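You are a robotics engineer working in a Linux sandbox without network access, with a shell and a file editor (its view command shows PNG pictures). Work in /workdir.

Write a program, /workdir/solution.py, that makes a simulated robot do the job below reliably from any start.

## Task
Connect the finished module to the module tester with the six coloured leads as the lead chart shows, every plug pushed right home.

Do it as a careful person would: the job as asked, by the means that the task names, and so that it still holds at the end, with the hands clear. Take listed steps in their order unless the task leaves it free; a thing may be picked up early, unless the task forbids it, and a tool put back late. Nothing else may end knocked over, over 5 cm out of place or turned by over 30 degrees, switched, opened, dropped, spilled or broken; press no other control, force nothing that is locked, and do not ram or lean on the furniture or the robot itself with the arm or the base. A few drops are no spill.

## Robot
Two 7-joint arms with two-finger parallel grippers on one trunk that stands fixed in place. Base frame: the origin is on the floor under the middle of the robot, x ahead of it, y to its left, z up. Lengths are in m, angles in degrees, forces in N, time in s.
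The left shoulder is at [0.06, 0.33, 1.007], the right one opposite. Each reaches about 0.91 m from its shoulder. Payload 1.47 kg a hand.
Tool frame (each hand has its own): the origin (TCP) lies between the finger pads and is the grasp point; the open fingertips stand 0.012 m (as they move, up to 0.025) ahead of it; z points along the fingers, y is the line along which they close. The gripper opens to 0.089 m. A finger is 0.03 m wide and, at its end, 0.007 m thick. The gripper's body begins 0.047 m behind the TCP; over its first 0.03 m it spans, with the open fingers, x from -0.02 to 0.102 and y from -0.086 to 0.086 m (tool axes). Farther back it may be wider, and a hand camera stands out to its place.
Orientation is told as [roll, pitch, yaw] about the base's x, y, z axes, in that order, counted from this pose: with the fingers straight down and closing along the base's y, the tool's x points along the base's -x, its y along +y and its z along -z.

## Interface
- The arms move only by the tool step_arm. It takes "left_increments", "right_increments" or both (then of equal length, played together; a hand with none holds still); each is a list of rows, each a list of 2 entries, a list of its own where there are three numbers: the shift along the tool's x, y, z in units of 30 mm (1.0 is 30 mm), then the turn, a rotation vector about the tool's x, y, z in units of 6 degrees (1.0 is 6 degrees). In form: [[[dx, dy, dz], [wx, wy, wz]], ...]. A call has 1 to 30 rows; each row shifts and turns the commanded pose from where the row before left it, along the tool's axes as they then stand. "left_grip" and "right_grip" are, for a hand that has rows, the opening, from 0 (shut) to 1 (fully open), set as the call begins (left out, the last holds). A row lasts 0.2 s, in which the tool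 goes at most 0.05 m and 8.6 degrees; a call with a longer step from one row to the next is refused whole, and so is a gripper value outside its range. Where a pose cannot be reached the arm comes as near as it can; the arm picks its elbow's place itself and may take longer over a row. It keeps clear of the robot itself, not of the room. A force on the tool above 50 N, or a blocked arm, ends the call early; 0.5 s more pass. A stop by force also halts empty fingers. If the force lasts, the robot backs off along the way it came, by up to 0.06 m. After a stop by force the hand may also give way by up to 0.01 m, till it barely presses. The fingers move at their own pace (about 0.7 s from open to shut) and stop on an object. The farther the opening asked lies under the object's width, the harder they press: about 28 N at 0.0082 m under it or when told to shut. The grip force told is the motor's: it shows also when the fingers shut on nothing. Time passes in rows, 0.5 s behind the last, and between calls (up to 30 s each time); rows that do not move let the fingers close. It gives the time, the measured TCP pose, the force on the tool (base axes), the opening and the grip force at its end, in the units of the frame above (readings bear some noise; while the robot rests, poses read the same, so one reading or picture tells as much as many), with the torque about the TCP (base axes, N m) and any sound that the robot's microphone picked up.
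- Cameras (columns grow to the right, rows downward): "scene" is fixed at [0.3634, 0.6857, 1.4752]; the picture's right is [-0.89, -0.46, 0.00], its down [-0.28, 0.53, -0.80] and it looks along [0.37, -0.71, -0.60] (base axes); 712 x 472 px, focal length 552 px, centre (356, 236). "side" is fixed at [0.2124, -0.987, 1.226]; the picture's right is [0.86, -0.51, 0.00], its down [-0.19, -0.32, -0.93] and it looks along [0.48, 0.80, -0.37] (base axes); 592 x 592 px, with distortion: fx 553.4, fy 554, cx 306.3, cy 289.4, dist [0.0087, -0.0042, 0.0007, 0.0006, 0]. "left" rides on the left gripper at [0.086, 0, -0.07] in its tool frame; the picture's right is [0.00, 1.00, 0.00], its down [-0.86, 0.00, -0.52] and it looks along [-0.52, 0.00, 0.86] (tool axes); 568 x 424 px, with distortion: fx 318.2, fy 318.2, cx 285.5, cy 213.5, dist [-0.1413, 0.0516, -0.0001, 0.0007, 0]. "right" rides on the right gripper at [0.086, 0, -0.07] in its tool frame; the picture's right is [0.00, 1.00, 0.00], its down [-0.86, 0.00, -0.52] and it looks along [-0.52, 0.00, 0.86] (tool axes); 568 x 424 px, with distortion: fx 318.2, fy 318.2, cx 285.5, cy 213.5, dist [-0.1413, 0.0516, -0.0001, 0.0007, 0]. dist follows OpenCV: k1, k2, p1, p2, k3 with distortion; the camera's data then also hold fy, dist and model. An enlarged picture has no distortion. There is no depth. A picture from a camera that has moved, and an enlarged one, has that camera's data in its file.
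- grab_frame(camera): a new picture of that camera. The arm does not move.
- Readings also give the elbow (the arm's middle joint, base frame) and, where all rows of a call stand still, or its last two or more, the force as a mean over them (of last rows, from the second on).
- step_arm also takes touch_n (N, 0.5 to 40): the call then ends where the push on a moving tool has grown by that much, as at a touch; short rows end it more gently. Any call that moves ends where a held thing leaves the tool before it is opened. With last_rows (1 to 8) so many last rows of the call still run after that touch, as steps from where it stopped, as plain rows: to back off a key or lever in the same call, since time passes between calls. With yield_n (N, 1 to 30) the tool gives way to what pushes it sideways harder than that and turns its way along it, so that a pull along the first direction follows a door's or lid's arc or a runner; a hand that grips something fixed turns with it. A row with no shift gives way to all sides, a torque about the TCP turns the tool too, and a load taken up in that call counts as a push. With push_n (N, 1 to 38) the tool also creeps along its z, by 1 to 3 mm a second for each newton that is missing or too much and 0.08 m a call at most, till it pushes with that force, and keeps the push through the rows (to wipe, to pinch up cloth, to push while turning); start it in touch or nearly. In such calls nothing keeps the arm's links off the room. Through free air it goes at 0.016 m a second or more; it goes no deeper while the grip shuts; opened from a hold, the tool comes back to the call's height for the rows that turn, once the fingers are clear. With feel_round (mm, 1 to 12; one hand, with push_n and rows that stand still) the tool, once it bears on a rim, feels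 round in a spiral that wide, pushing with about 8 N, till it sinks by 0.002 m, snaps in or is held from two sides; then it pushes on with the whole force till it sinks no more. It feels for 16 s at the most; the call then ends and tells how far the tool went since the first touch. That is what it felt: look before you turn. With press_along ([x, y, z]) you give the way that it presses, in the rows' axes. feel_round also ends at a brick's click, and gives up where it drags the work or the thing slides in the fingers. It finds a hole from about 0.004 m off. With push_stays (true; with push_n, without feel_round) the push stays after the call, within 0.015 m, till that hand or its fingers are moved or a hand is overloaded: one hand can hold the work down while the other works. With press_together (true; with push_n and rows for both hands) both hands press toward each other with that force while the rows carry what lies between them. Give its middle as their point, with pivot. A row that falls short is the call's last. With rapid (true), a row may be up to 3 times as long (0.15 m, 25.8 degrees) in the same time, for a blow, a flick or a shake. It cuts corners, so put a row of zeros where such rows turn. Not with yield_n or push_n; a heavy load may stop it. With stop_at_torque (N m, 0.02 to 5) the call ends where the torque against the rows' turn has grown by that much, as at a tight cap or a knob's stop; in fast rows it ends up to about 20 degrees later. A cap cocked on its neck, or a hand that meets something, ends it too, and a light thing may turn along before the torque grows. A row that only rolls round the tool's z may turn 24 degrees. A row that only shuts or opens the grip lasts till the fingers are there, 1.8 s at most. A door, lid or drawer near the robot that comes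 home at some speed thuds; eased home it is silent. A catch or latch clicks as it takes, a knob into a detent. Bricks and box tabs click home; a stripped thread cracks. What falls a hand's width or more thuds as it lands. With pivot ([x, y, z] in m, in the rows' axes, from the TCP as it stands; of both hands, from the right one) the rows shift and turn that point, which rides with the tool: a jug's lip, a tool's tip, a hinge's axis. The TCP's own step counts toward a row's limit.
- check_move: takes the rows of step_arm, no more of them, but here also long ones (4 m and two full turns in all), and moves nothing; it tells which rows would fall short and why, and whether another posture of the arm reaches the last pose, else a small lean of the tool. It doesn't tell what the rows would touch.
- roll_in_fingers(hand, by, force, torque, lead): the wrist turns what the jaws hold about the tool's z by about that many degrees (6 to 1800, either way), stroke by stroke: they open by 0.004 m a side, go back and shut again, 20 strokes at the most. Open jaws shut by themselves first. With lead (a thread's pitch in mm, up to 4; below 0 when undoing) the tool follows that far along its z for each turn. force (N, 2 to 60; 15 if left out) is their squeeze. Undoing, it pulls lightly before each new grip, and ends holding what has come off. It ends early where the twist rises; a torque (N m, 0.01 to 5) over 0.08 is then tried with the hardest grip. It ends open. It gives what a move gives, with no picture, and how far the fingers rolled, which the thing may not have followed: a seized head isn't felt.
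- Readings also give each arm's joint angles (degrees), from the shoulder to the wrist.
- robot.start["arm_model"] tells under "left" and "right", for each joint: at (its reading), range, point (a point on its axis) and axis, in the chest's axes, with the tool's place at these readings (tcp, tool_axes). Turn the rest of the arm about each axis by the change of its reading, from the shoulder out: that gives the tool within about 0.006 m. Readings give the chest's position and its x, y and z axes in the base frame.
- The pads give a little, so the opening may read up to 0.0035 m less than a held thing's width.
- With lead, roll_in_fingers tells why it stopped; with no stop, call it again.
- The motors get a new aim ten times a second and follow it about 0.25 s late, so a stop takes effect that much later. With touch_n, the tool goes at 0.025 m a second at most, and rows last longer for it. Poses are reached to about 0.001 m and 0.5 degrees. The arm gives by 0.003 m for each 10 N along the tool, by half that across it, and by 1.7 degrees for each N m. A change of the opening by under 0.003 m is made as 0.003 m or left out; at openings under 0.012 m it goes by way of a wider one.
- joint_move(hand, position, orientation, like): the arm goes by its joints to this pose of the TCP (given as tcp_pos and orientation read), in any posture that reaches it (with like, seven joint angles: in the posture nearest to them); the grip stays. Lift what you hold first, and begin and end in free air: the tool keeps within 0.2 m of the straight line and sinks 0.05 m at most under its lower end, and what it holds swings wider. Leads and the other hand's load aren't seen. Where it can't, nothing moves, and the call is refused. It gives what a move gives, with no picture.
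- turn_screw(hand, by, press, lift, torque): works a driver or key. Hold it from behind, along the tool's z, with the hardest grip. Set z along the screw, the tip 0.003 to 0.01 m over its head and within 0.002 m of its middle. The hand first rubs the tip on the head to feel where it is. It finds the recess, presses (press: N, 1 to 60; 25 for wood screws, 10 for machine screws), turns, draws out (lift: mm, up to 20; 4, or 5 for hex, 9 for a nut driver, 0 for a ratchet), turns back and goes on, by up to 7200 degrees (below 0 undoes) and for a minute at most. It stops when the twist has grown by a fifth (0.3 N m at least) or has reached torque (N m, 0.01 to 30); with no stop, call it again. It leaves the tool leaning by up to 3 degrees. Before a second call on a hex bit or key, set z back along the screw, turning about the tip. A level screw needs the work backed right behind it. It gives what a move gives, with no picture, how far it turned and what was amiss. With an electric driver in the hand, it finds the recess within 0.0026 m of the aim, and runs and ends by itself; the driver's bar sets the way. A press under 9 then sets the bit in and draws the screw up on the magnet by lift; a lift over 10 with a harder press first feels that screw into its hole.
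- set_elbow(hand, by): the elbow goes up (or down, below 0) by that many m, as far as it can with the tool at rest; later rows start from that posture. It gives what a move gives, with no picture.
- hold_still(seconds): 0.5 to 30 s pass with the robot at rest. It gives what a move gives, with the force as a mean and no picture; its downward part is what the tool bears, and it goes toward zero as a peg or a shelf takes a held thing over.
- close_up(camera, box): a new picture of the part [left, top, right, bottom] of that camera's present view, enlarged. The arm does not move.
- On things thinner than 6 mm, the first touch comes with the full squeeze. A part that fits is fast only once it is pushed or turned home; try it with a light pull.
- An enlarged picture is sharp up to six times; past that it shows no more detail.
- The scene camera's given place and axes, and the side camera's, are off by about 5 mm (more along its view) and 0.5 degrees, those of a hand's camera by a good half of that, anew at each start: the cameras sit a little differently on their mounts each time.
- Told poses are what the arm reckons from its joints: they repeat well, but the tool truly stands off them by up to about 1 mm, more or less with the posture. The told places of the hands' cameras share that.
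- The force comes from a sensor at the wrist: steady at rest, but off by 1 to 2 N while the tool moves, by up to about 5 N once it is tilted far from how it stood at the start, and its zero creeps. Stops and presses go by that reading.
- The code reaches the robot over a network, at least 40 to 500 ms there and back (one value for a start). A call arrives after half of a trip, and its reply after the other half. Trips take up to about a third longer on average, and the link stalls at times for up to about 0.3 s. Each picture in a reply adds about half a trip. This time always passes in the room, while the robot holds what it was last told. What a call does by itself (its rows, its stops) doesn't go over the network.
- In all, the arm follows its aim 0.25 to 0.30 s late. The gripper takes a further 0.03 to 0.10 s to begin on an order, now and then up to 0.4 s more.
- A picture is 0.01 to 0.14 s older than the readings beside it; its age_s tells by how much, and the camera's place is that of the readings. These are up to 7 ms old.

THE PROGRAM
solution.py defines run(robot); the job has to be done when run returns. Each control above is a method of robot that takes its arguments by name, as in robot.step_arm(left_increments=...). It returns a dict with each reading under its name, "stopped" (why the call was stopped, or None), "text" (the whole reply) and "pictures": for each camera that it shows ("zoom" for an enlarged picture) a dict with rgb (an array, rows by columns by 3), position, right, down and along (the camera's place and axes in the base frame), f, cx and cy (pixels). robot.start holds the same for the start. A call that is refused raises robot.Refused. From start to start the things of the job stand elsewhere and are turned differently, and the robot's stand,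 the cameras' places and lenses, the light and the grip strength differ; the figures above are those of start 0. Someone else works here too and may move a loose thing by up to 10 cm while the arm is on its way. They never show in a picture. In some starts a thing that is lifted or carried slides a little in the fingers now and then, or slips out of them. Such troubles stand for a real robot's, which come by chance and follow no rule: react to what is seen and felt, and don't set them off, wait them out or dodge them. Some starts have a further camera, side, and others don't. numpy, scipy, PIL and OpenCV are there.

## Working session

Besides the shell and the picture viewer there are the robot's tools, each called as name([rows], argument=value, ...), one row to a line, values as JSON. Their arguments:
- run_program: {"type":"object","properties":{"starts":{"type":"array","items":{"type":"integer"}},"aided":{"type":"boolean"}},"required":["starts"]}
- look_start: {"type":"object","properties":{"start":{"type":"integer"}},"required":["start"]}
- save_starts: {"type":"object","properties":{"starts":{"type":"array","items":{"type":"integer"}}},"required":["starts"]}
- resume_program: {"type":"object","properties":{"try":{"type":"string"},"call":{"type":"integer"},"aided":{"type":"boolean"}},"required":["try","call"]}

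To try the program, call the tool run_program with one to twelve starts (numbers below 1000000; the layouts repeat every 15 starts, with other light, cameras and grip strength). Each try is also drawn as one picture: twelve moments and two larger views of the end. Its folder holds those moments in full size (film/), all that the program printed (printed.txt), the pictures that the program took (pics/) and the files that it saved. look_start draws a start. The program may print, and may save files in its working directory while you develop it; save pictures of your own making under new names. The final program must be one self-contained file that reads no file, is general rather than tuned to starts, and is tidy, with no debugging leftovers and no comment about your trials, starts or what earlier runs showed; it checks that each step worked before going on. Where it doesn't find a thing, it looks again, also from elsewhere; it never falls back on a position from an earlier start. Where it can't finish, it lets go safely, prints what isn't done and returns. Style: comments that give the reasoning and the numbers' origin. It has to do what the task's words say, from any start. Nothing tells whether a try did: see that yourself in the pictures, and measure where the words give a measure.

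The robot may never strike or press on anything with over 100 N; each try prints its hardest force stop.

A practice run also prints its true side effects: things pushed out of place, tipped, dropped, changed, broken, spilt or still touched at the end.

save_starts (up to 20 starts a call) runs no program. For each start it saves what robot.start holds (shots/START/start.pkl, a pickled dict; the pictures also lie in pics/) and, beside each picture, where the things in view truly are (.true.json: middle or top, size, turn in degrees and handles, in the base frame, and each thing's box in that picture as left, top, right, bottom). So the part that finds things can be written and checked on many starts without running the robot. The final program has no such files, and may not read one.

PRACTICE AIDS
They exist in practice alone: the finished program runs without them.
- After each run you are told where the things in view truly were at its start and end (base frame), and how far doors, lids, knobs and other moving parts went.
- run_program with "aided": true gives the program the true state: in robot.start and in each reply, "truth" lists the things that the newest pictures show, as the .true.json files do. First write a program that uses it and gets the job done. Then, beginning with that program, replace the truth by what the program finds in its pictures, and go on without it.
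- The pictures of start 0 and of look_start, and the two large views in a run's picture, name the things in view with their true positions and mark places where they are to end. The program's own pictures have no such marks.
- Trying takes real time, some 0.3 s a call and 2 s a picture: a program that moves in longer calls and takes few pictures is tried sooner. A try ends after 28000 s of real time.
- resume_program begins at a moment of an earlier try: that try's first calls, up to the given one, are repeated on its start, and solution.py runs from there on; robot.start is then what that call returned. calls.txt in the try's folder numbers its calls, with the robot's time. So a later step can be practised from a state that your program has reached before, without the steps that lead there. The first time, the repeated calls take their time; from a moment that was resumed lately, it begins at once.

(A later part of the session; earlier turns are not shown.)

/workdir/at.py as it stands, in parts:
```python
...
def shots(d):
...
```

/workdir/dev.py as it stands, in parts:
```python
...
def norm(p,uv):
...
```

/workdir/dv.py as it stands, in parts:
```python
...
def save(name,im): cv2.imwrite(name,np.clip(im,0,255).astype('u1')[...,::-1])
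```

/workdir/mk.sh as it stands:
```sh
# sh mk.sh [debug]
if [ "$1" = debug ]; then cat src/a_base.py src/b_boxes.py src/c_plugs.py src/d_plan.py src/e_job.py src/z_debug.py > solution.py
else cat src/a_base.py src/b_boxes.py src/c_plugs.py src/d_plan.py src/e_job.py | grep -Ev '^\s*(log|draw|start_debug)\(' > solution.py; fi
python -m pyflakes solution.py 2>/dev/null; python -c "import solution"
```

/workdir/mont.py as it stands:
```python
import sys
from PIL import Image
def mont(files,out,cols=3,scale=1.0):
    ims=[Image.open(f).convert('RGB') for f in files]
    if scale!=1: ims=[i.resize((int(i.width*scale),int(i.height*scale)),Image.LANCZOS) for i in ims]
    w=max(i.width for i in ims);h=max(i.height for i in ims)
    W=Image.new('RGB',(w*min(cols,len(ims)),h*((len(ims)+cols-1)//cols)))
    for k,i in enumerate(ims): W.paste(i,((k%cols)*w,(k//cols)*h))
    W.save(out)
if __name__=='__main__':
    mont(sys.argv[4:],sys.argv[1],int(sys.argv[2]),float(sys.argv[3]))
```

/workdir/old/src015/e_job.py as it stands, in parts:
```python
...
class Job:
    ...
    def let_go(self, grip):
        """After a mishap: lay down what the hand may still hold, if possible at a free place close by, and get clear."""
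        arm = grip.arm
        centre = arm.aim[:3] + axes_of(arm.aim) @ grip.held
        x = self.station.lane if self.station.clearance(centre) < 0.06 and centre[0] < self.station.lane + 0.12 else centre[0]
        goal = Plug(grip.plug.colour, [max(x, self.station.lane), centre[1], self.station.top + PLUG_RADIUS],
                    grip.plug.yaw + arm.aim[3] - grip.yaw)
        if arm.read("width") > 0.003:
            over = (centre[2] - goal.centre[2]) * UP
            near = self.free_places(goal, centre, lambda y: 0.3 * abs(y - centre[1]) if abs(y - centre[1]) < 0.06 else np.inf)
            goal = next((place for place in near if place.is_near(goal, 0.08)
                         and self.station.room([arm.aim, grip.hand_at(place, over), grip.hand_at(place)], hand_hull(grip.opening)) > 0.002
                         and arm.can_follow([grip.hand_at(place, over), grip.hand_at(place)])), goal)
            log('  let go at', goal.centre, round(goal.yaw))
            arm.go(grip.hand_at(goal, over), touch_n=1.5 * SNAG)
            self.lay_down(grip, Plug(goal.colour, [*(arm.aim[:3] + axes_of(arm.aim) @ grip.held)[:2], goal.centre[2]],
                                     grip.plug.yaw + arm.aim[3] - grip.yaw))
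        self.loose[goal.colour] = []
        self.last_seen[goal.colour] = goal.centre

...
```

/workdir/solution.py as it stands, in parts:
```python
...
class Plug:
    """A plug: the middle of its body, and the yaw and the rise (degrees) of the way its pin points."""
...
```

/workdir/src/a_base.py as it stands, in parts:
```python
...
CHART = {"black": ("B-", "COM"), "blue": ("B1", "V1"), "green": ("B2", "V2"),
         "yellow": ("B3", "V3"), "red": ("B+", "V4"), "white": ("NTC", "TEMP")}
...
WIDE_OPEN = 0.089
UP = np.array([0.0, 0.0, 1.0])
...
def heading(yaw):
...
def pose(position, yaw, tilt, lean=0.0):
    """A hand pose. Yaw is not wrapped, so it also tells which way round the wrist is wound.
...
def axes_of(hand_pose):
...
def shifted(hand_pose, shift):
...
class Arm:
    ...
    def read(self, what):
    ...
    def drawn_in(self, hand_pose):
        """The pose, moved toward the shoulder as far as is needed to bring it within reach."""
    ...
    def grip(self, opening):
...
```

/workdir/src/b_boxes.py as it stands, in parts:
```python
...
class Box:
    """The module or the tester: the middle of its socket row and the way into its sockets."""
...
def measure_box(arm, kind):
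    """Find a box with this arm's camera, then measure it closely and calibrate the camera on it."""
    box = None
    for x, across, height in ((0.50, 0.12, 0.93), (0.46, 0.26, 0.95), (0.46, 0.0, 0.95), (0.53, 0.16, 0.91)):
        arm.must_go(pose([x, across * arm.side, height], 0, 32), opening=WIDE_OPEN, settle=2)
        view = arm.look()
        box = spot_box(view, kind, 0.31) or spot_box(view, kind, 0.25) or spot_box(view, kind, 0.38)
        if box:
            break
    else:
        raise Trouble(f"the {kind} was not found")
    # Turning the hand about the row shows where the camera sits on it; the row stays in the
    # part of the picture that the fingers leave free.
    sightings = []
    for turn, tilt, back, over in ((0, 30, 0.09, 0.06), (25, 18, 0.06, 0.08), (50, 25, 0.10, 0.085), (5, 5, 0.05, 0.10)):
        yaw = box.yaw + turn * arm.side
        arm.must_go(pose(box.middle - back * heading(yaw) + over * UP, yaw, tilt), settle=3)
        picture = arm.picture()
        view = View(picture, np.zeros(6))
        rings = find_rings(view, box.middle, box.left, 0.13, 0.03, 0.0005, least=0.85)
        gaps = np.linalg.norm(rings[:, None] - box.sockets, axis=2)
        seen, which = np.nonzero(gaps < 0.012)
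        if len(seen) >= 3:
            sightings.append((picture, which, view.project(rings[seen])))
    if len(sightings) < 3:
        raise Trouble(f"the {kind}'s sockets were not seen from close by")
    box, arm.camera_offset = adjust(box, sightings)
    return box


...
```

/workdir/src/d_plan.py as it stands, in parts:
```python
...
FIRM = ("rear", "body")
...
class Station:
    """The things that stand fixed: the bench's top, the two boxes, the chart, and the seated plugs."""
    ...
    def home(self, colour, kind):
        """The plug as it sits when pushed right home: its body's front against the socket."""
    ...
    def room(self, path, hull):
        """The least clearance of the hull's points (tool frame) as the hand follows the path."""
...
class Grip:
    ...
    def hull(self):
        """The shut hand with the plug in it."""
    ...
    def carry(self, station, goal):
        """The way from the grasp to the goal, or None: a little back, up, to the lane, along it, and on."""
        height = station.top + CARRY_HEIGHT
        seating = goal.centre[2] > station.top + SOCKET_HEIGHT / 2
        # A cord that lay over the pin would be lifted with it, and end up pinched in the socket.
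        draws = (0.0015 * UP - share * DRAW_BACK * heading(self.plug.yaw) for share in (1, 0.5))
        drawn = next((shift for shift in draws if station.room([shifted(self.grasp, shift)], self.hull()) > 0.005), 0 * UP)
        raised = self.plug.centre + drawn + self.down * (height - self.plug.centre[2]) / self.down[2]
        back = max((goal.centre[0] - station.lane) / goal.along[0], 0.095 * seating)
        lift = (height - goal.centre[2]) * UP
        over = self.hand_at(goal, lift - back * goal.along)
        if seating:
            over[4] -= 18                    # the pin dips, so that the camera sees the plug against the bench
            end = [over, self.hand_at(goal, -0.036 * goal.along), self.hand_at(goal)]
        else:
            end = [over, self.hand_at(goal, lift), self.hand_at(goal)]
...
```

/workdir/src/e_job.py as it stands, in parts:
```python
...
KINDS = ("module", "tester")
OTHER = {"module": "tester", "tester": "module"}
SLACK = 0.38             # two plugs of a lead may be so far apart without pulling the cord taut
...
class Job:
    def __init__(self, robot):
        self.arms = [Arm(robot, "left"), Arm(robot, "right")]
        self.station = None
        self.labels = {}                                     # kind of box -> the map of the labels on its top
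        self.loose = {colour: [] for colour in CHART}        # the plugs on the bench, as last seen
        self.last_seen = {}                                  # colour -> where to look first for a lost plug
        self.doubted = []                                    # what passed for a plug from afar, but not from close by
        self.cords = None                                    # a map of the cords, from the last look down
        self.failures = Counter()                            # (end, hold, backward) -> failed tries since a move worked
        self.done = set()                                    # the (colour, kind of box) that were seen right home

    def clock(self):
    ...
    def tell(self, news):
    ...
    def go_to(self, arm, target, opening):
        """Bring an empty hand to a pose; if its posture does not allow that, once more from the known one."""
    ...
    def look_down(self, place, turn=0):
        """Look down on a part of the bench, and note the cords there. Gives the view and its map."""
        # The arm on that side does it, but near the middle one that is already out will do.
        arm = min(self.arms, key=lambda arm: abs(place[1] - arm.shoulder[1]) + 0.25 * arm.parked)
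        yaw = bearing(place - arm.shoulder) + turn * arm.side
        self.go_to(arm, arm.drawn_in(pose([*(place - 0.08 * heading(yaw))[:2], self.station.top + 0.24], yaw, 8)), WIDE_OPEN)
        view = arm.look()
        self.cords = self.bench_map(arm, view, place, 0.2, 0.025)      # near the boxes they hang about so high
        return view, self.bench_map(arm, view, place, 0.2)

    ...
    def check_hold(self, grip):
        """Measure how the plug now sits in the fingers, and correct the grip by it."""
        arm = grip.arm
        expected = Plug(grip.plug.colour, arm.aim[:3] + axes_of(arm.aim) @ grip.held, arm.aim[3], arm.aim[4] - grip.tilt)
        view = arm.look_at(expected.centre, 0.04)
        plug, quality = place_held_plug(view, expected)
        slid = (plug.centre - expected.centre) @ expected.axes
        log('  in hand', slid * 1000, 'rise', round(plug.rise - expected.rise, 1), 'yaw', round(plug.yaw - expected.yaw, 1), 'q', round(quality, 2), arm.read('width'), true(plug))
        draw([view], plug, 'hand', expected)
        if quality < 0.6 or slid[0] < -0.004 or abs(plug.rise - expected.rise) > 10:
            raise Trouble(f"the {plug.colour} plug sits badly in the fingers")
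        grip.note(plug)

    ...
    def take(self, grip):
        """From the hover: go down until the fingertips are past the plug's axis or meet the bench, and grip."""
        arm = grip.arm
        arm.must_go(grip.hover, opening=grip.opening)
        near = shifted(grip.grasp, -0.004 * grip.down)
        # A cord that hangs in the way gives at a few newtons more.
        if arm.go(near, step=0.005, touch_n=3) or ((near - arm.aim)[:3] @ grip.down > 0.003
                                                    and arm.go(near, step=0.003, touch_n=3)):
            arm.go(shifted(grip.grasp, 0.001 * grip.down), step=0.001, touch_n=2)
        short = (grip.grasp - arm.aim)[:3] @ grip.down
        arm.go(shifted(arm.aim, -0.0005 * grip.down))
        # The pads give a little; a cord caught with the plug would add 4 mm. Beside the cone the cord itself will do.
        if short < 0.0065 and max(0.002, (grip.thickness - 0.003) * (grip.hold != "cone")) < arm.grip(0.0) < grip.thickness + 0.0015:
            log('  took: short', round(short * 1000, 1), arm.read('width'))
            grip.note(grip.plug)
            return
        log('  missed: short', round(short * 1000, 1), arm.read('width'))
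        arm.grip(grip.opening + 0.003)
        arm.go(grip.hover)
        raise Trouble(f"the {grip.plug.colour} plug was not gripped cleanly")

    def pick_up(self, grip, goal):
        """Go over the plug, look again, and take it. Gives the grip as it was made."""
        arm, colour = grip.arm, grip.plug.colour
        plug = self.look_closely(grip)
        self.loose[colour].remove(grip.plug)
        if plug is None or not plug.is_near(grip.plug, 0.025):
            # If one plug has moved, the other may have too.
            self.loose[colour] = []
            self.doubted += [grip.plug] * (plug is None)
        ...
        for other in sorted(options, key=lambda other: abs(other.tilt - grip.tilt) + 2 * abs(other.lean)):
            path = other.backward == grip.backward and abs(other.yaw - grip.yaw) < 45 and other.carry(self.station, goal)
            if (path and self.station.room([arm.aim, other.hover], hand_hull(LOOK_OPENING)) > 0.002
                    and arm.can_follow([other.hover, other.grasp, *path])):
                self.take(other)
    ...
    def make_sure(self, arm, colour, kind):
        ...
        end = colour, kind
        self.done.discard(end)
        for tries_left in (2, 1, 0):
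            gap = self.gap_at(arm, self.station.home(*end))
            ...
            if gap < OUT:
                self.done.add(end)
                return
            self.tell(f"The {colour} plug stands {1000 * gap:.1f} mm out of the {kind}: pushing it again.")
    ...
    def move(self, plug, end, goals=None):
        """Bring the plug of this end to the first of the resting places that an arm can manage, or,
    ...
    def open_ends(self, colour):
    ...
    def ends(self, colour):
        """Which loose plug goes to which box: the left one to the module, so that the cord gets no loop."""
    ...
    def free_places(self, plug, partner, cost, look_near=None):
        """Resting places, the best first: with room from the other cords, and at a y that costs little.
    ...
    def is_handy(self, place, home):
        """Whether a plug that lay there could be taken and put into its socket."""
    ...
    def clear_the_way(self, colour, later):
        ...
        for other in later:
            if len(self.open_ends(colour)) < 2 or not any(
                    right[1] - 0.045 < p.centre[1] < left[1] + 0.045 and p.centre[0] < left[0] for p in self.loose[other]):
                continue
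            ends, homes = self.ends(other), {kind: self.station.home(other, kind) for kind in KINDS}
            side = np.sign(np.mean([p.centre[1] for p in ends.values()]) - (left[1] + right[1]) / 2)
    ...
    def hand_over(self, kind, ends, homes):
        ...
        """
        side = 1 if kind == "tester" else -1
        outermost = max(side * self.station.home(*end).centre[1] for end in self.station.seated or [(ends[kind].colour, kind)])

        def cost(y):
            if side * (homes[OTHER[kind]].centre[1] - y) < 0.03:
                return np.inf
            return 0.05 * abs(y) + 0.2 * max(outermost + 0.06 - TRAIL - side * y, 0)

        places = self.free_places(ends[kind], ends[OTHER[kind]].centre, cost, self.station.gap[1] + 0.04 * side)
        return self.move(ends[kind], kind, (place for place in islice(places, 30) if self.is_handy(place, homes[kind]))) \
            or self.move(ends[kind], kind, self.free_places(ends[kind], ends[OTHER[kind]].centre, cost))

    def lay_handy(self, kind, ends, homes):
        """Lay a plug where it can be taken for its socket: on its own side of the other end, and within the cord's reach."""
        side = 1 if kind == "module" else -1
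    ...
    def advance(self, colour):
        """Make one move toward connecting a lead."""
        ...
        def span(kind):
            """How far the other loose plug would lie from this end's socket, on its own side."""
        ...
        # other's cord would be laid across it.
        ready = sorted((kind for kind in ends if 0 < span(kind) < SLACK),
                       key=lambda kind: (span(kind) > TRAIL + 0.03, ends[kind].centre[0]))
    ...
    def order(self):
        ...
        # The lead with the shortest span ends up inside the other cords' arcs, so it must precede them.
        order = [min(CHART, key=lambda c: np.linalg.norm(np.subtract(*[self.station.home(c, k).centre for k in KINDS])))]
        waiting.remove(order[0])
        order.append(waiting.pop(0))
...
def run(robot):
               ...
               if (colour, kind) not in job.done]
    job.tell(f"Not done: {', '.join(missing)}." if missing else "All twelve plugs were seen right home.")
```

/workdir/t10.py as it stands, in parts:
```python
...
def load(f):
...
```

```bash
cd /workdir && python - <<'E'
def sub(f,a,b):
    t=open(f).read(); assert t.count(a)==1,(f,a,t.count(a)); open(f,'w').write(t.replace(a,b))
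E_,D_,A_,B_='src/e_job.py','src/d_plan.py','src/a_base.py','src/b_boxes.py'
sub(B_,'''    for turn, tilt, back, over in ((0, 30, 0.09, 0.06), (25, 18, 0.06, 0.08), (50, 25, 0.10, 0.085), (5, 5, 0.05, 0.10)):
''','''    for turn, tilt, back, over in ((0, 30, 0.09, 0.06), (25, 18, 0.06, 0.08), (50, 25, 0.1, 0.085), (5, 5, 0.05, 0.1)):
''')
sub(D_,'''        drawn = next((shift for shift in draws if station.room([shifted(self.grasp, shift)], self.hull()) > 0.005), 0 * UP)
''','''        clear = (shift for shift in draws if station.room([shifted(self.grasp, shift)], self.hull()) > 0.005)
        drawn = next(clear, np.zeros(3))
''')
sub(E_,'''        self.go_to(arm, arm.drawn_in(pose([*(place - 0.08 * heading(yaw))[:2], self.station.top + 0.24], yaw, 8)), WIDE_OPEN)
''','''        x, y, _ = place - 0.08 * heading(yaw)
        self.go_to(arm, arm.drawn_in(pose([x, y, self.station.top + 0.24], yaw, 8)), WIDE_OPEN)
''')
sub(E_,'''        expected = Plug(grip.plug.colour, arm.aim[:3] + axes_of(arm.aim) @ grip.held, arm.aim[3], arm.aim[4] - grip.tilt)
''','''        centre = arm.aim[:3] + axes_of(arm.aim) @ grip.held
        expected = Plug(grip.plug.colour, centre, arm.aim[3], arm.aim[4] - grip.tilt)
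''')
sub(E_,'''        if short < 0.0065 and max(0.002, (grip.thickness - 0.003) * (grip.hold != "cone")) < arm.grip(0.0) < grip.thickness + 0.0015:
''','''        least = grip.thickness - 0.003 if grip.hold in FIRM else 0.002
        if short < 0.0065 and least < arm.grip(0.0) < grip.thickness + 0.0015:
''')
sub(E_,'''            path = other.backward == grip.backward and abs(other.yaw - grip.yaw) < 45 and other.carry(self.station, goal)
''','''            alike = other.backward == grip.backward and abs(other.yaw - grip.yaw) < 45
            path = alike and other.carry(self.station, goal)
''')
sub(E_,'''            if len(self.open_ends(colour)) < 2 or not any(
                    right[1] - 0.045 < p.centre[1] < left[1] + 0.045 and p.centre[0] < left[0] for p in self.loose[other]):
                continue
''','''            centres = [plug.centre for plug in self.loose[other]]
            in_the_way = any(right[1] - 0.045 < y < left[1] + 0.045 and x < left[0] for x, y, _ in centres)
            if len(self.open_ends(colour)) < 2 or not in_the_way:
                continue
''')
sub(E_,'''        outermost = max(side * self.station.home(*end).centre[1] for end in self.station.seated or [(ends[kind].colour, kind)])
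''','''        plug, partner = ends[kind], ends[OTHER[kind]].centre
        outermost = max(side * self.station.home(*end).centre[1] for end in self.station.seated or [(plug.colour, kind)])
''')
sub(E_,'''        outermost = max(side * self.station.home(*end).centre[1] for end in self.station.seated or [(plug.colour, kind)])
''','''        seated = [self.station.home(*end) for end in self.station.seated] or [homes[kind]]
        outermost = max(side * home.centre[1] for home in seated)
''')
sub(E_,'''        places = self.free_places(ends[kind], ends[OTHER[kind]].centre, cost, self.station.gap[1] + 0.04 * side)
        return self.move(ends[kind], kind, (place for place in islice(places, 30) if self.is_handy(place, homes[kind]))) \\
            or self.move(ends[kind], kind, self.free_places(ends[kind], ends[OTHER[kind]].centre, cost))
''','''        places = self.free_places(plug, partner, cost, self.station.gap[1] + 0.04 * side)
        handy = (place for place in islice(places, 30) if self.is_handy(place, homes[kind]))
        return self.move(plug, kind, handy) or self.move(plug, kind, self.free_places(plug, partner, cost))
''')
sub(E_,'''        """Lay a plug where it can be taken for its socket: on its own side of the other end, and within the cord's reach."""''',
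'''        """Lay a plug where it can be taken for its socket: on its own side of the other end, in the cord's reach."""''')
sub(E_,'''            side = 1 if kind == "tester" else -1
            other = ends.get(OTHER[kind])
            if other is None:
                return 0.1
            return np.linalg.norm(other.centre - homes[kind].centre) * (side * (other.centre - homes[kind].centre)[1] > 0.015)
''','''            if OTHER[kind] not in ends:
                return 0.1
            side = 1 if kind == "tester" else -1
            away = ends[OTHER[kind]].centre - homes[kind].centre
            return np.linalg.norm(away) if side * away[1] > 0.015 else np.inf
''')
sub(E_,"if 0 < span(kind) < SLACK)","if span(kind) < SLACK)")
sub(E_,'''        order = [min(CHART, key=lambda c: np.linalg.norm(np.subtract(*[self.station.home(c, k).centre for k in KINDS])))]
''','''        spans = {c: np.linalg.norm(np.subtract(*[self.station.home(c, kind).centre for kind in KINDS])) for c in CHART}
        order = [min(spans, key=spans.get)]
''')
sub(E_,'''        self.done = set()                                    # the (colour, kind of box) that were seen right home
''','''        self.done = {}                                       # (colour, kind of box) seen right home -> the gap seen
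''')
sub(E_,"        self.done.discard(end)\n","        self.done.pop(end, None)\n")
sub(E_,"                self.done.add(end)\n","                self.done[end] = gap\n")
sub(E_,'''    job.tell(f"Not done: {', '.join(missing)}." if missing else "All twelve plugs were seen right home.")
''','''    if missing:
        job.tell(f"Not done: {', '.join(missing)}.")
    else:
        job.tell(f"All twelve plugs were seen right home; the widest gap is {1000 * max(job.done.values()):.1f} mm.")
''')
E
sh mk.sh; awk 'length>120{print FNR": "length": "$0}' solution.py
python - <<'E'
import ast,re,collections
t=open('/workdir/solution.py').read(); tree=ast.parse(t)
names=collections.Counter(re.findall(r'[A-Za-z_]\w*',t))
defs=set()
for n in ast.walk(tree):
    if isinstance(n,(ast.FunctionDef,ast.ClassDef)): defs.add(n.name)
    if isinstance(n,ast.Name) and isinstance(n.ctx,ast.Store): defs.add(n.id)
    if isinstance(n,ast.Attribute) and isinstance(n.ctx,ast.Store): defs.add(n.attr)
    if isinstance(n,ast.alias): defs.add(n.asname or n.name)
print('once:',[d for d in defs if names[d]<2])
# unused locals
for f in ast.walk(tree):
    if isinstance(f,ast.FunctionDef):
        st={n.id for n in ast.walk(f) if isinstance(n,ast.Name) and isinstance(n.ctx,ast.Store)}|{a.arg for a in f.args.args}
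        ld={n.id for n in ast.walk(f) if isinstance(n,ast.Name) and isinstance(n.ctx,ast.Load)}
        if st-ld-{'_','self'}: print(f.name,st-ld)
import builtins
top={n.id for n in ast.walk(tree) if isinstance(n,ast.Name) and isinstance(n.ctx,ast.Load)}
args={a.arg for f in ast.walk(tree) if isinstance(f,(ast.FunctionDef,ast.Lambda)) for a in f.args.args+f.args.kwonlyargs+[x for x in (f.args.vararg,f.args.kwarg) if x]}
print('undefined:',top-defs-args-set(dir(builtins))-{'trouble','refusal'})
E
cat > t15.py <<'E'
# dry run of the first hand-over of each side lead: which grip and place are chosen
from dv import *
import time,importlib,solution as S
globals().update({k:getattr(S,k) for k in dir(S) if not k.startswith('__')})
class R: start=pickle.load(open('shots/0/start.pkl','rb'))
L=pickle.load(open('layouts.pkl','rb'))
class Stop(Exception): pass
class Cords:
    def room_for(s,c): return None
    def least_along(s,room,place,a,b): return 0.03
for s in sorted(L):
    out=[]; done=['white','black']
    for c in ('green','yellow','blue','red'):
        job=Job(R); st=job.station=Station(*[Box(k,*v) for k,v in L[s][0].items()])
        st.seated={(d,k) for d in done for k in KINDS}
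        job.loose={k:[Plug(k,*p) for p in ps] if k not in done else [] for k,ps in L[s][1].items()}
        job.cords=Cords(); job.look_down=lambda *a:None; job.give_room=lambda *a:None; job.tell=lambda *a:None
        for a in job.arms: a.can_follow=lambda p:True
        def pick(g,goal): out.append(f"{c} {g.arm.name[0]}{g.hold}{'B' if g.backward else 'F'}{g.tilt}/{g.lean}->{(goal.centre-st.gap)[:2].round(2)}"); raise Stop
        job.pick_up=pick; t0=time.time()
        try: job.advance(c)
        except Stop: out[-1]+=f' {time.time()-t0:.0f}s'
        except Trouble as e: out.append(f'{c} {e}')
        done.append(c)
    print(s,' | '.join(out))
E
python t15.py
```

```text
once: []
undefined: set()
0 green rbodyB0/-26->[-0.09  0.08] 1s | yellow lbodyB-10/0->[-0.09  0.08] 0s | blue lbodyB-40/0->[-0.09  0.08] 0s | red rbodyB-30/0->[-0.09 -0.01] 0s
1 green rbodyB-40/-16->[-0.1   0.01] 0s | yellow lbodyB-10/0->[-0.07  0.08] 0s | blue lbodyB-10/0->[-0.07  0.08] 0s | red rbodyB0/0->[-0.1  -0.01] 0s
2 green rbodyB-10/-26->[-0.11  0.08] 0s | yellow lbodyB-30/7->[-0.11  0.08] 0s | blue lbodyB-30/0->[-0.11  0.07] 0s | red rbodyB-10/0->[-0.11 -0.01] 0s
3 green rbodyB0/-26->[-0.09  0.  ] 0s | yellow lbodyB0/16->[-0.09  0.08] 0s | blue lbodyB-30/7->[-0.09  0.08] 0s | red rbodyB-10/0->[-0.09 -0.01] 0s
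4 green rbodyB-40/-12->[-0.09 -0.01] 0s | yellow lbodyB-10/0->[-0.09  0.08] 0s | blue lbodyB-10/0->[-0.09  0.07] 0s | red rbodyB-30/0->[-0.09 -0.01] 0s
5 green rbodyB-40/0->[-0.11  0.01] 0s | yellow lbodyB-10/0->[-0.07  0.08] 0s | blue lbodyB-10/0->[-0.06  0.06] 0s | red rbodyB-10/0->[-0.11 -0.01] 0s
6 green rbodyB-20/-20->[-0.1  -0.12] 0s | yellow lbodyB-10/0->[-0.07  0.08] 0s | blue lbodyB-30/0->[-0.07  0.08] 0s | red rbodyB-50/-7->[-0.1  -0.01] 0s
7 green rbodyB-10/-20->[-0.09  0.  ] 0s | yellow lbodyB-10/0->[-0.09  0.08] 0s | blue lbodyB-40/23->[-0.09  0.07] 0s | red rbodyB-10/0->[-0.09 -0.01] 0s
8 green rbodyB-50/-20->[-0.08 -0.12] 0s | yellow lbodyB0/26->[-0.09  0.08] 1s | blue lbodyB0/0->[-0.09  0.07] 0s | red rbodyB0/0->[-0.09 -0.01] 0s
9 green rbodyB-10/0->[-0.1   0.08] 1s | yellow lbodyB-30/23->[-0.1   0.08] 0s | blue lbodyB-30/0->[-0.1   0.06] 0s | red rbodyB-30/0->[-0.09 -0.01] 0s
10 green rbodyB-20/-16->[-0.08  0.08] 0s | yellow lbodyB-30/0->[-0.08  0.08] 0s | blue lbodyB-10/0->[-0.08  0.07] 0s | red rbodyB-10/0->[-0.09 -0.01] 0s
11 green rbodyB-10/0->[-0.1   0.01] 0s | yellow lbodyB-30/12->[-0.07  0.08] 0s | blue lbodyB-30/0->[-0.07  0.07] 0s | red rbodyB-40/0->[-0.1  -0.01] 0s
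12 green rbodyB-20/0->[-0.1   0.01] 0s | yellow lbodyB-10/0->[-0.07  0.08] 0s | blue lbodyB-10/0->[-0.07  0.08] 0s | red rbodyB0/0->[-0.1  -0.01] 0s
13 green rbodyB-20/-26->[-0.09  0.08] 0s | yellow lbodyB0/12->[-0.09  0.08] 1s | blue lbodyB-40/0->[-0.09  0.08] 0s | red rbodyB-20/0->[-0.09 -0.01] 0s
14 green rbodyB-30/0->[-0.07 -0.11] 0s | yellow lbodyB-10/12->[-0.1   0.08] 0s | blue lbodyB-10/0->[-0.1   0.07] 0s | red rbodyB0/0->[-0.1  -0.01] 0s
```

run_program(starts=[23])

```text
start 23: the program ran to its end; ended at 2819 s after 1402 calls; force stops 0; side effects: none; picture: runs/018_start23/film.png
truly, at the start (base frame, m): black test lead middle [0.558, 0.27, 0.744]; black test plug middle [0.585, 0.145, 0.747], turned 179.0 degrees; black test plug middle [0.53, 0.145, 0.747], turned 179.0 degrees; blue test lead middle [0.536, 0.455, 0.743]; blue test plug middle [0.642, 0.528, 0.747], turned -68.0 degrees; blue test plug middle [0.663, 0.476, 0.747], turned -68.0 degrees; green test lead middle [0.793, -0.265, 0.743]; green test plug middle [0.912, -0.217, 0.747], turned -81.0 degrees; green test plug middle [0.921, -0.273, 0.747], turned -81.0 degrees; yellow test lead middle [0.584, 0.365, 0.744]; yellow test plug middle [0.706, 0.406, 0.747], turned -84.0 degrees; yellow test plug middle [0.712, 0.351, 0.747], turned -83.0 degrees; red test lead middle [0.601, -0.411, 0.743]; red test plug middle [0.699, -0.328, 0.747], turned -62.0 degrees; red test plug middle [0.725, -0.377, 0.747], turned -62.0 degrees; white test lead middle [0.639, -0.143, 0.743]
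truly, at the end (base frame, m): black test lead middle [0.566, 0.047, 0.752]; black test plug middle [0.656, 0.11, 0.747], turned -16.0 degrees; black test plug middle [0.667, -0.009, 0.785], turned -88.0 degrees; blue test lead middle [0.569, 0.097, 0.767]; blue test plug middle [0.653, 0.258, 0.785], turned -89.0 degrees; blue test plug middle [0.668, -0.047, 0.785], turned -88.0 degrees; green test lead middle [0.578, 0.063, 0.761]; green test plug middle [0.653, 0.22, 0.785], turned -89.0 degrees; green test plug middle [0.669, -0.085, 0.785], turned -88.0 degrees; yellow test lead middle [0.583, 0.031, 0.771]; yellow test plug middle [0.653, 0.182, 0.785], turned -88.0 degrees; yellow test plug middle [0.67, -0.123, 0.785], turned 91.0 degrees; red test lead middle [0.573, -0.014, 0.767]; red test plug middle [0.654, 0.144, 0.785], turned -89.0 degrees; red test plug middle [0.671, -0.161, 0.785], turned -89.0 degrees; white test lead middle [0.542, 0.055, 0.755]
 Looking again: the yellow plug was not gripped cleanly.
 1862 s  The left hand takes the yellow plug for the tester by its cone, to lay it at [0.581 0.061].
 1883 s  Looking again: the yellow plug did not get there.
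 1919 s  The right hand takes the yellow plug for the tester by its rear, to plug it in.
 1927 s  Looking again: the yellow plug is not where it was seen.
 1936 s  Looking again: no plug of the yellow lead can be taken.
 1994 s  The left hand takes the yellow plug for the tester by its cone, to lay it at [0.616 0.068].
 2006 s  Looking again: the yellow plug needs another grip.
 2016 s  The left hand takes the yellow plug for the tester by its cone, to lay it at [ 0.631 -0.121].
 2035 s  Looking again: the yellow plug did not get there.
 2107 s  The left hand takes the yellow plug for the tester by its cone, to lay it at [0.581 0.061].
 2119 s  Looking again: the yellow plug needs another grip.
 2129 s  The left hand takes the yellow plug for the tester by its cone, to lay it at [ 0.631 -0.121].
 2148 s  Looking again: the yellow plug did not get there.
 2234 s  Looking again: a plug of the yellow lead was not found.
 2258 s  The yellow plug stands 2.3 mm out of the module: pushing it again.
 2298 s  Looking again: the black plug is not in the module.
 2323 s  Looking again: the yellow plug is not in the tester.
 2404 s  Looking again: a plug of the black lead was not found.
 2473 s  Looking again: a plug of the black lead was not found.
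 2480 s  The left hand takes the yellow plug for the tester by its cone, to lay it at [ 0.631 -0.121].
 2492 s  Looking again: the yellow plug needs another grip.
 2502 s  The left hand takes the yellow plug for the tester by its cone, to lay it at [0.616 0.068].
 2522 s  Looking again: the yellow plug did not get there.
 2554 s  The left hand takes the yellow plug for the tester by its pin, to lay it at [0.581 0.061].
 2561 s  Looking again: the yellow plug needs another grip.
 2566 s  The left hand takes the yellow plug for the tester by its cone, to lay it at [0.616 0.068].
 2615 s  The left hand takes the yellow plug for the tester by its body, to lay it at [ 0.611 -0.114].
 2673 s  The right hand takes the yellow plug for the tester by its rear, to plug it in.
 2707 s  Looking again: the yellow plug sits badly in the fingers.
 2712 s  The right hand takes the yellow plug for the tester by its rear, to plug it in.
 2792 s  Looking again: the black plug is not in the module.
 2819 s  Not done: black in B-.
```

```bash
cd /workdir && cat runs/018_start23/printed.txt | cut -c1-130 | head -75; python at.py runs/018_start23
```

```text
   98 s  The left hand takes the black plug for the module by its body, to lay it at [0.594 0.257].
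  158 s  The right hand takes the white plug for the module by its body, to lay it at [0.592 0.047].
  202 s  The left hand takes the white plug for the module by its rear, to plug it in.
  261 s  The right hand takes the white plug for the tester by its rear, to plug it in.
  325 s  The left hand takes the black plug for the tester by its body, to lay it at [0.606 0.061].
  415 s  The left hand takes the black plug for the tester by its rear, to plug it in.
  479 s  The black plug stands 3.2 mm out of the tester: pushing it again.
  654 s  Looking again: a plug of the black lead was not found.
  728 s  Looking again: a plug of the black lead was not found.
  734 s  The right hand takes the green plug for the module by its body, to lay it at [ 0.595 -0.051].
  807 s  The right hand takes the green plug for the tester by its body, to lay it at [ 0.612 -0.163].
  867 s  The right hand takes the green plug for the tester by its rear, to plug it in.
  935 s  The left hand takes the green plug for the module by its rear, to plug it in.
 1007 s  The left hand takes the yellow plug for the tester by its body, to lay it at [0.615 0.152].
 1061 s  The left hand takes the yellow plug for the module by its rear, to plug it in.
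 1127 s  The left hand takes the yellow plug for the tester by its cone, to lay it at [ 0.596 -0.121].
 1139 s  Looking again: the yellow plug needs another grip.
 1139 s  Looking again: no plug of the yellow lead can be taken.
 1154 s  The left hand takes the yellow plug for the tester by its cone, to lay it at [ 0.596 -0.121].
 1165 s  Looking again: the yellow plug needs another grip.
 1165 s  Looking again: no plug of the yellow lead can be taken.
 1178 s  The left hand takes the blue plug for the tester by its body, to lay it at [0.605 0.138].
 1241 s  The left hand takes the blue plug for the module by its rear, to plug it in.
 1309 s  The left hand takes the blue plug for the tester by its rear, to plug it in.
 1403 s  The right hand takes the red plug for the module by its body, to lay it at [ 0.597 -0.128].
 1458 s  The right hand takes the red plug for the tester by its rear, to plug it in.
 1554 s  The left hand takes the red plug for the module by its rear, to plug it in.
 1641 s  Looking again: the black plug is not in the module.
 1665 s  Looking again: the yellow plug is not in the tester.
 1746 s  Looking again: a plug of the black lead was not found.
 1814 s  Looking again: a plug of the black lead was not found.
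 1821 s  The left hand takes the yellow plug for the tester by its cone, to lay it at [0.616 0.068].
 1833 s  Looking again: the yellow plug needs another grip.
 1843 s  The left hand takes the yellow plug for the tester by its cone, to lay it at [0.616 0.068].
 1858 s  Looking again: the yellow plug was not gripped cleanly.
 1862 s  The left hand takes the yellow plug for the tester by its cone, to lay it at [0.581 0.061].
 1883 s  Looking again: the yellow plug did not get there.
 1919 s  The right hand takes the yellow plug for the tester by its rear, to plug it in.
 1927 s  Looking again: the yellow plug is not where it was seen.
 1936 s  Looking again: no plug of the yellow lead can be taken.
 1994 s  The left hand takes the yellow plug for the tester by its cone, to lay it at [0.616 0.068].
 2006 s  Looking again: the yellow plug needs another grip.
 2016 s  The left hand takes the yellow plug for the tester by its cone, to lay it at [ 0.631 -0.121].
 2035 s  Looking again: the yellow plug did not get there.
 2107 s  The left hand takes the yellow plug for the tester by its cone, to lay it at [0.581 0.061].
 2119 s  Looking again: the yellow plug needs another grip.
 2129 s  The left hand takes the yellow plug for the tester by its cone, to lay it at [ 0.631 -0.121].
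 2148 s  Looking again: the yellow plug did not get there.
 2234 s  Looking again: a plug of the yellow lead was not found.
 2258 s  The yellow plug stands 2.3 mm out of the module: pushing it again.
 2298 s  Looking again: the black plug is not in the module.
 2323 s  Looking again: the yellow plug is not in the tester.
 2404 s  Looking again: a plug of the black lead was not found.
 2473 s  Looking again: a plug of the black lead was not found.
 2480 s  The left hand takes the yellow plug for the tester by its cone, to lay it at [ 0.631 -0.121].
 2492 s  Looking again: the yellow plug needs another grip.
 2502 s  The left hand takes the yellow plug for the tester by its cone, to lay it at [0.616 0.068].
 2522 s  Looking again: the yellow plug did not get there.
 2554 s  The left hand takes the yellow plug for the tester by its pin, to lay it at [0.581 0.061].
 2561 s  Looking again: the yellow plug needs another grip.
 2566 s  The left hand takes the yellow plug for the tester by its cone, to lay it at [0.616 0.068].
 2615 s  The left hand takes the yellow plug for the tester by its body, to lay it at [ 0.611 -0.114].
 2673 s  The right hand takes the yellow plug for the tester by its rear, to plug it in.
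 2707 s  Looking again: the yellow plug sits badly in the fingers.
 2712 s  The right hand takes the yellow plug for the tester by its rear, to plug it in.
 2792 s  Looking again: the black plug is not in the module.
 2819 s  Not done: black in B-.
[12, 14, 16, 19, 22, 24, 26, 34, 36, 38, 41, 44, 46, 48, 57, 61, 65, 70, 83, 86, 98, 143, 147, 151, 202, 261, 322, 325, 375, 377, 381, 386, 389, 401, 404, 415, 480, 519, 522, 525, 530, 533, 545, 548, 558, 560, 564, 568, 571, 579, 582, 592, 594, 598, 602, 606, 617, 620, 630, 633, 636, 640, 644, 651, 654, 664, 667, 670, 675, 678, 691, 694, 704, 707, 710, 715, 718, 725, 729, 735, 803, 808, 868, 929, 1003, 1007, 1061, 1123, 1127, 1149, 1154, 1174, 1178, 1242, 1309, 1399, 1403, 1458, 1546, 1619, 1641, 1650, 1665, 1679, 1680, 1691, 1700, 1703, 1714, 1717, 1721, 1723, 1726, 1734, 1737, 1744, 1746, 1751, 1753, 1756, 1768, 1771, 1782, 1785, 1789, 1791, 1794, 1802, 1805, 1812, 1814, 1821, 1843, 1862, 1893, 1902, 1912, 1913, 1936, 1952, 1954, 1957, 1961, 1964, 1975, 1978, 1988, 1994, 2016, 2047, 2056, 2066, 2068, 2071, 2075, 2078, 2088, 2091, 2100, 2107, 2129, 2160, 2169, 2178, 2180, 2183, 2188, 2191, 2201, 2204, 2213, 2214, 2217, 2222, 2224, 2231, 2234, 2241, 2258, 2298, 2307, 2323, 2337, 2338, 2348, 2358, 2361, 2372, 2375, 2379, 2381, 2384, 2392, 2395, 2402, 2404, 2410, 2412, 2415, 2428, 2430, 2442, 2444, 2449, 2450, 2453, 2462, 2464, 2471, 2474, 2480, 2502, 2532, 2541, 2551, 2554, 2566, 2611, 2615, 2673, 2712, 2772, 2792, 2802]
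```

View /workdir/runs/018_start23/film.png

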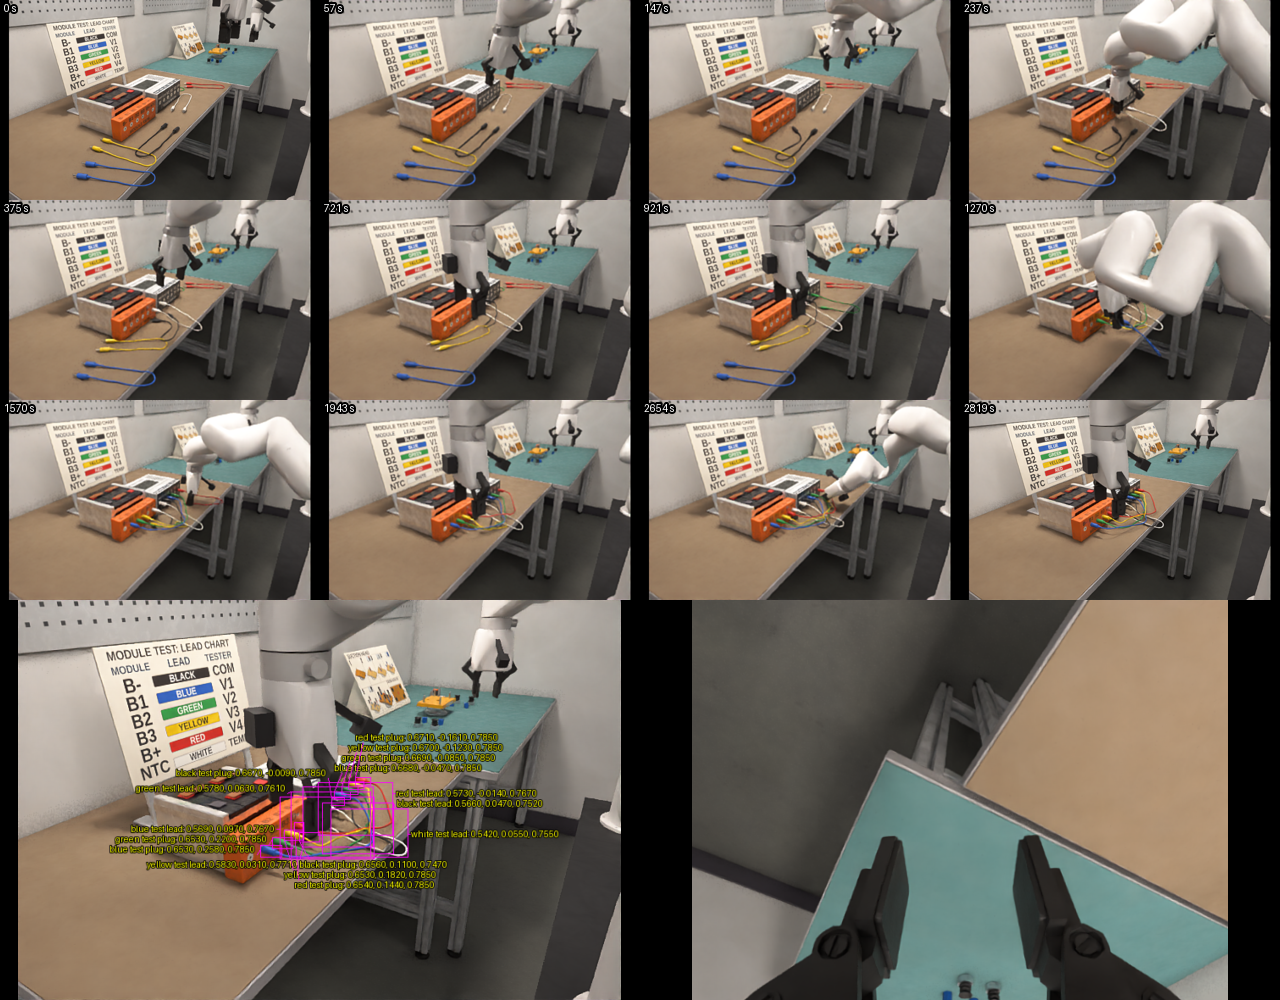

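```bash
cd /workdir && cat top.py; python at.py 3 0.9 018_start23:57,98,143,151,202,322,325,375,377,404,415,519
```

```text
from dv import *
from at import shots
import sys
globals().update(src('a_base','b_boxes','c_plugs','d_plan'))
L=pickle.load(open('layouts.pkl','rb'))
tiles=[]
for a in sys.argv[2:]:
    d,ts=a.split(':'); s=int(d.split('start')[1])%15
    st=Station(*[Box(k,*v) for k,v in L[s][0].items()])
    for t in ts.split(','):
        f=[f for tt,f in shots('runs/'+d) if tt<=float(t)+.6][-1]; v=View(loadpic(f),np.zeros(6))
        X,Y=np.meshgrid(st.gap[0]+np.arange(.05,-.25,-.0008),st.gap[1]+np.arange(.36,-.36,-.0008),indexing='ij')
        im=v.sample(v.project(np.stack([X,Y,X*0+.755],-1))).astype('u1').copy()
        px=lambda p:(int((st.gap[1]+.36-p[1])/.0008),int((st.gap[0]+.05-p[0])/.0008))
        for b in st.boxes.values():
            for k in b.sockets:
                for back in (0,.05,.1,.15): cv2.circle(im,px(k-back*b.inward),2,(0,255,255),-1)
        cv2.putText(im,f'{d} {t}',(5,20),0,.6,(255,255,0),1); tiles.append(im)
c=int(sys.argv[1]); tiles+=[tiles[0]*0]*(-len(tiles)%c)
save('v/m.png',np.vstack([np.hstack(tiles[i:i+c]) for i in range(0,len(tiles),c)]))
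```

View /workdir/v/m.png

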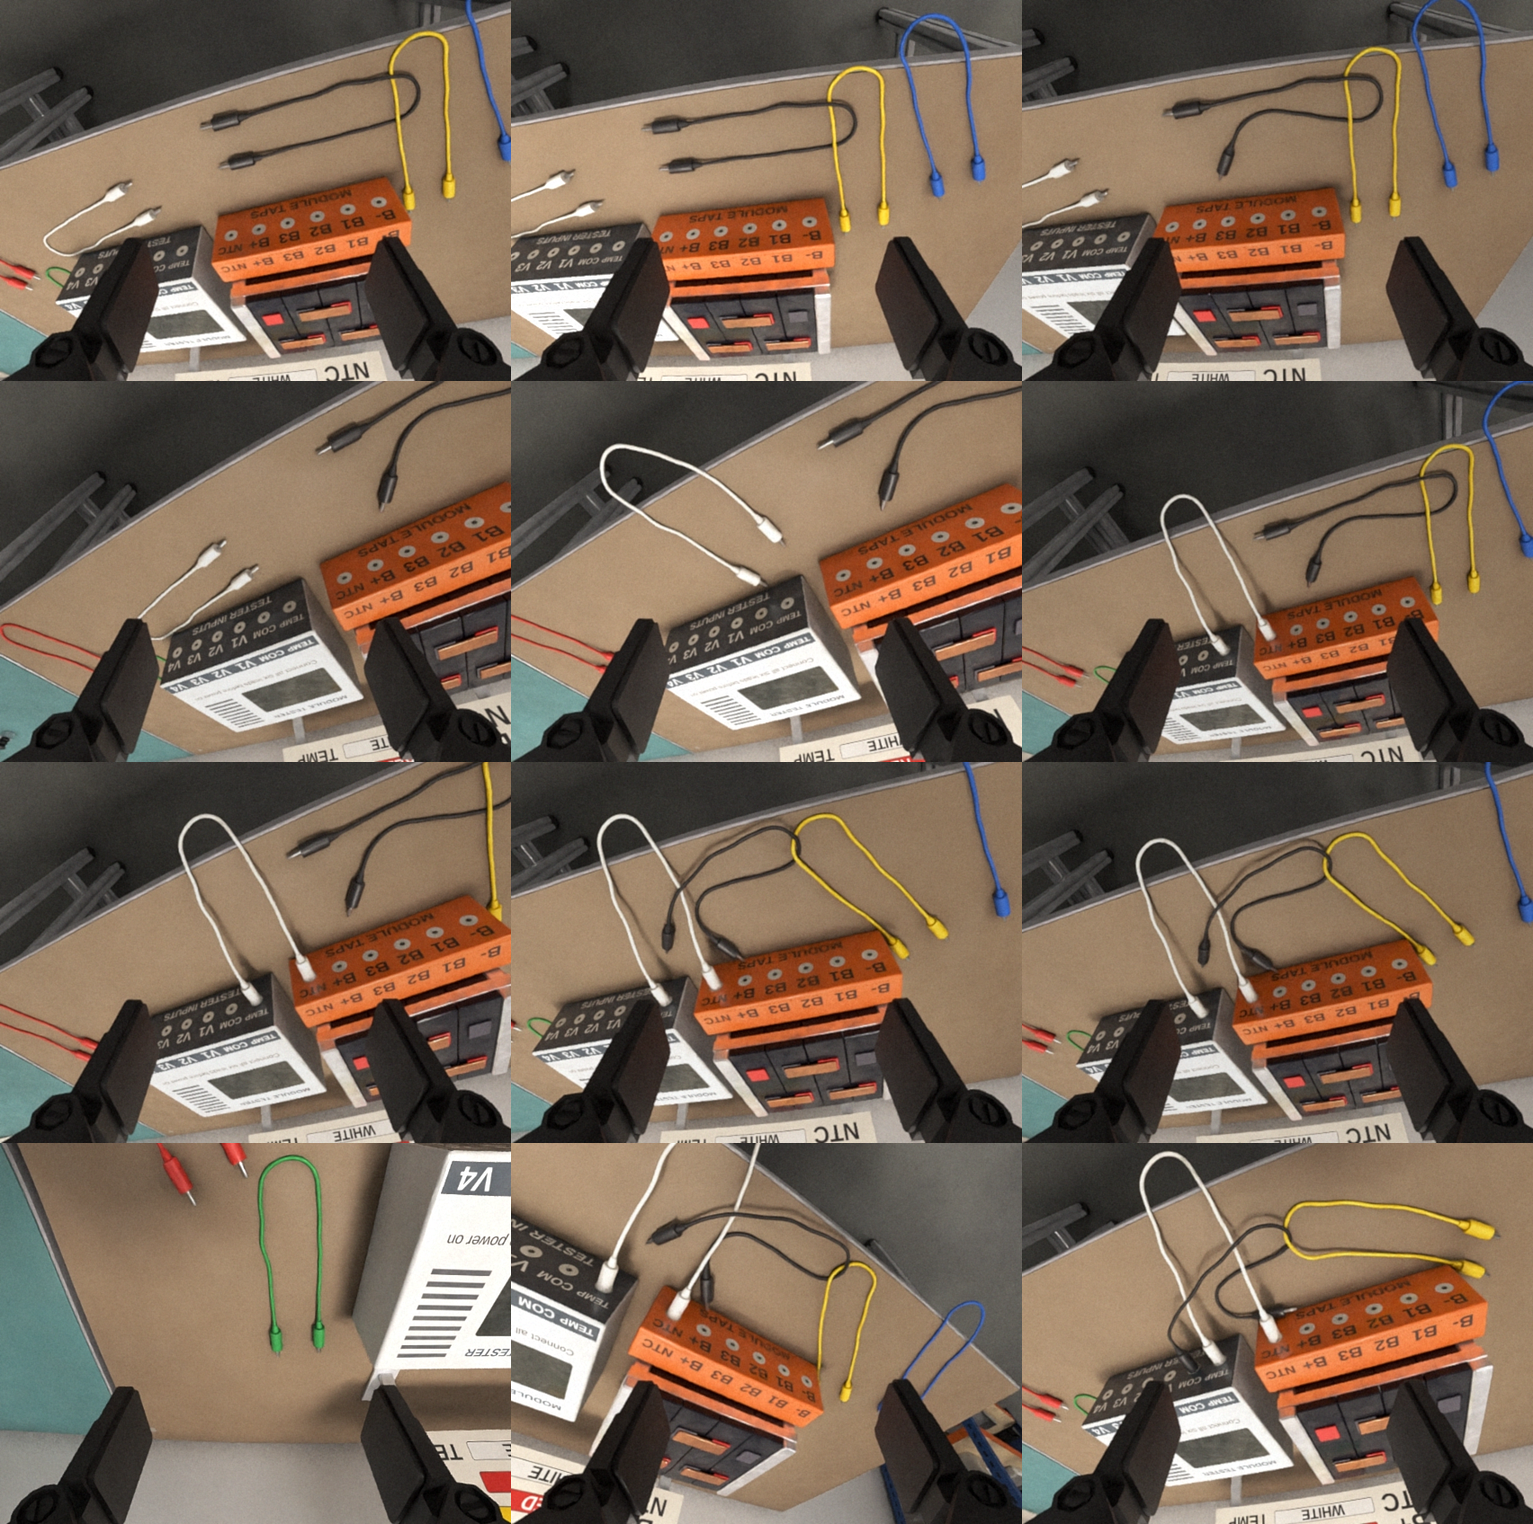

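```bash
cd /workdir && python - <<'E'
from at import shots
from PIL import Image
sh=dict((round(t),f) for t,f in shots('runs/018_start23'))
W=Image.new('RGB',(1500,500))
for k,(t,b) in enumerate(((98,(310,60,430,180)),(143,(320,40,440,160)),(375,(260,40,380,160)))):
    W.paste(Image.open(sh[t]).crop(b).resize((500,500),Image.LANCZOS),(500*k,0))
W.save('v/m1.png')
E
python at.py 3 0.9 018_start23:735,868,929,1003,1007,1061,1123,1149,1178,1242,1309,1403
```

```text
(no output)
```

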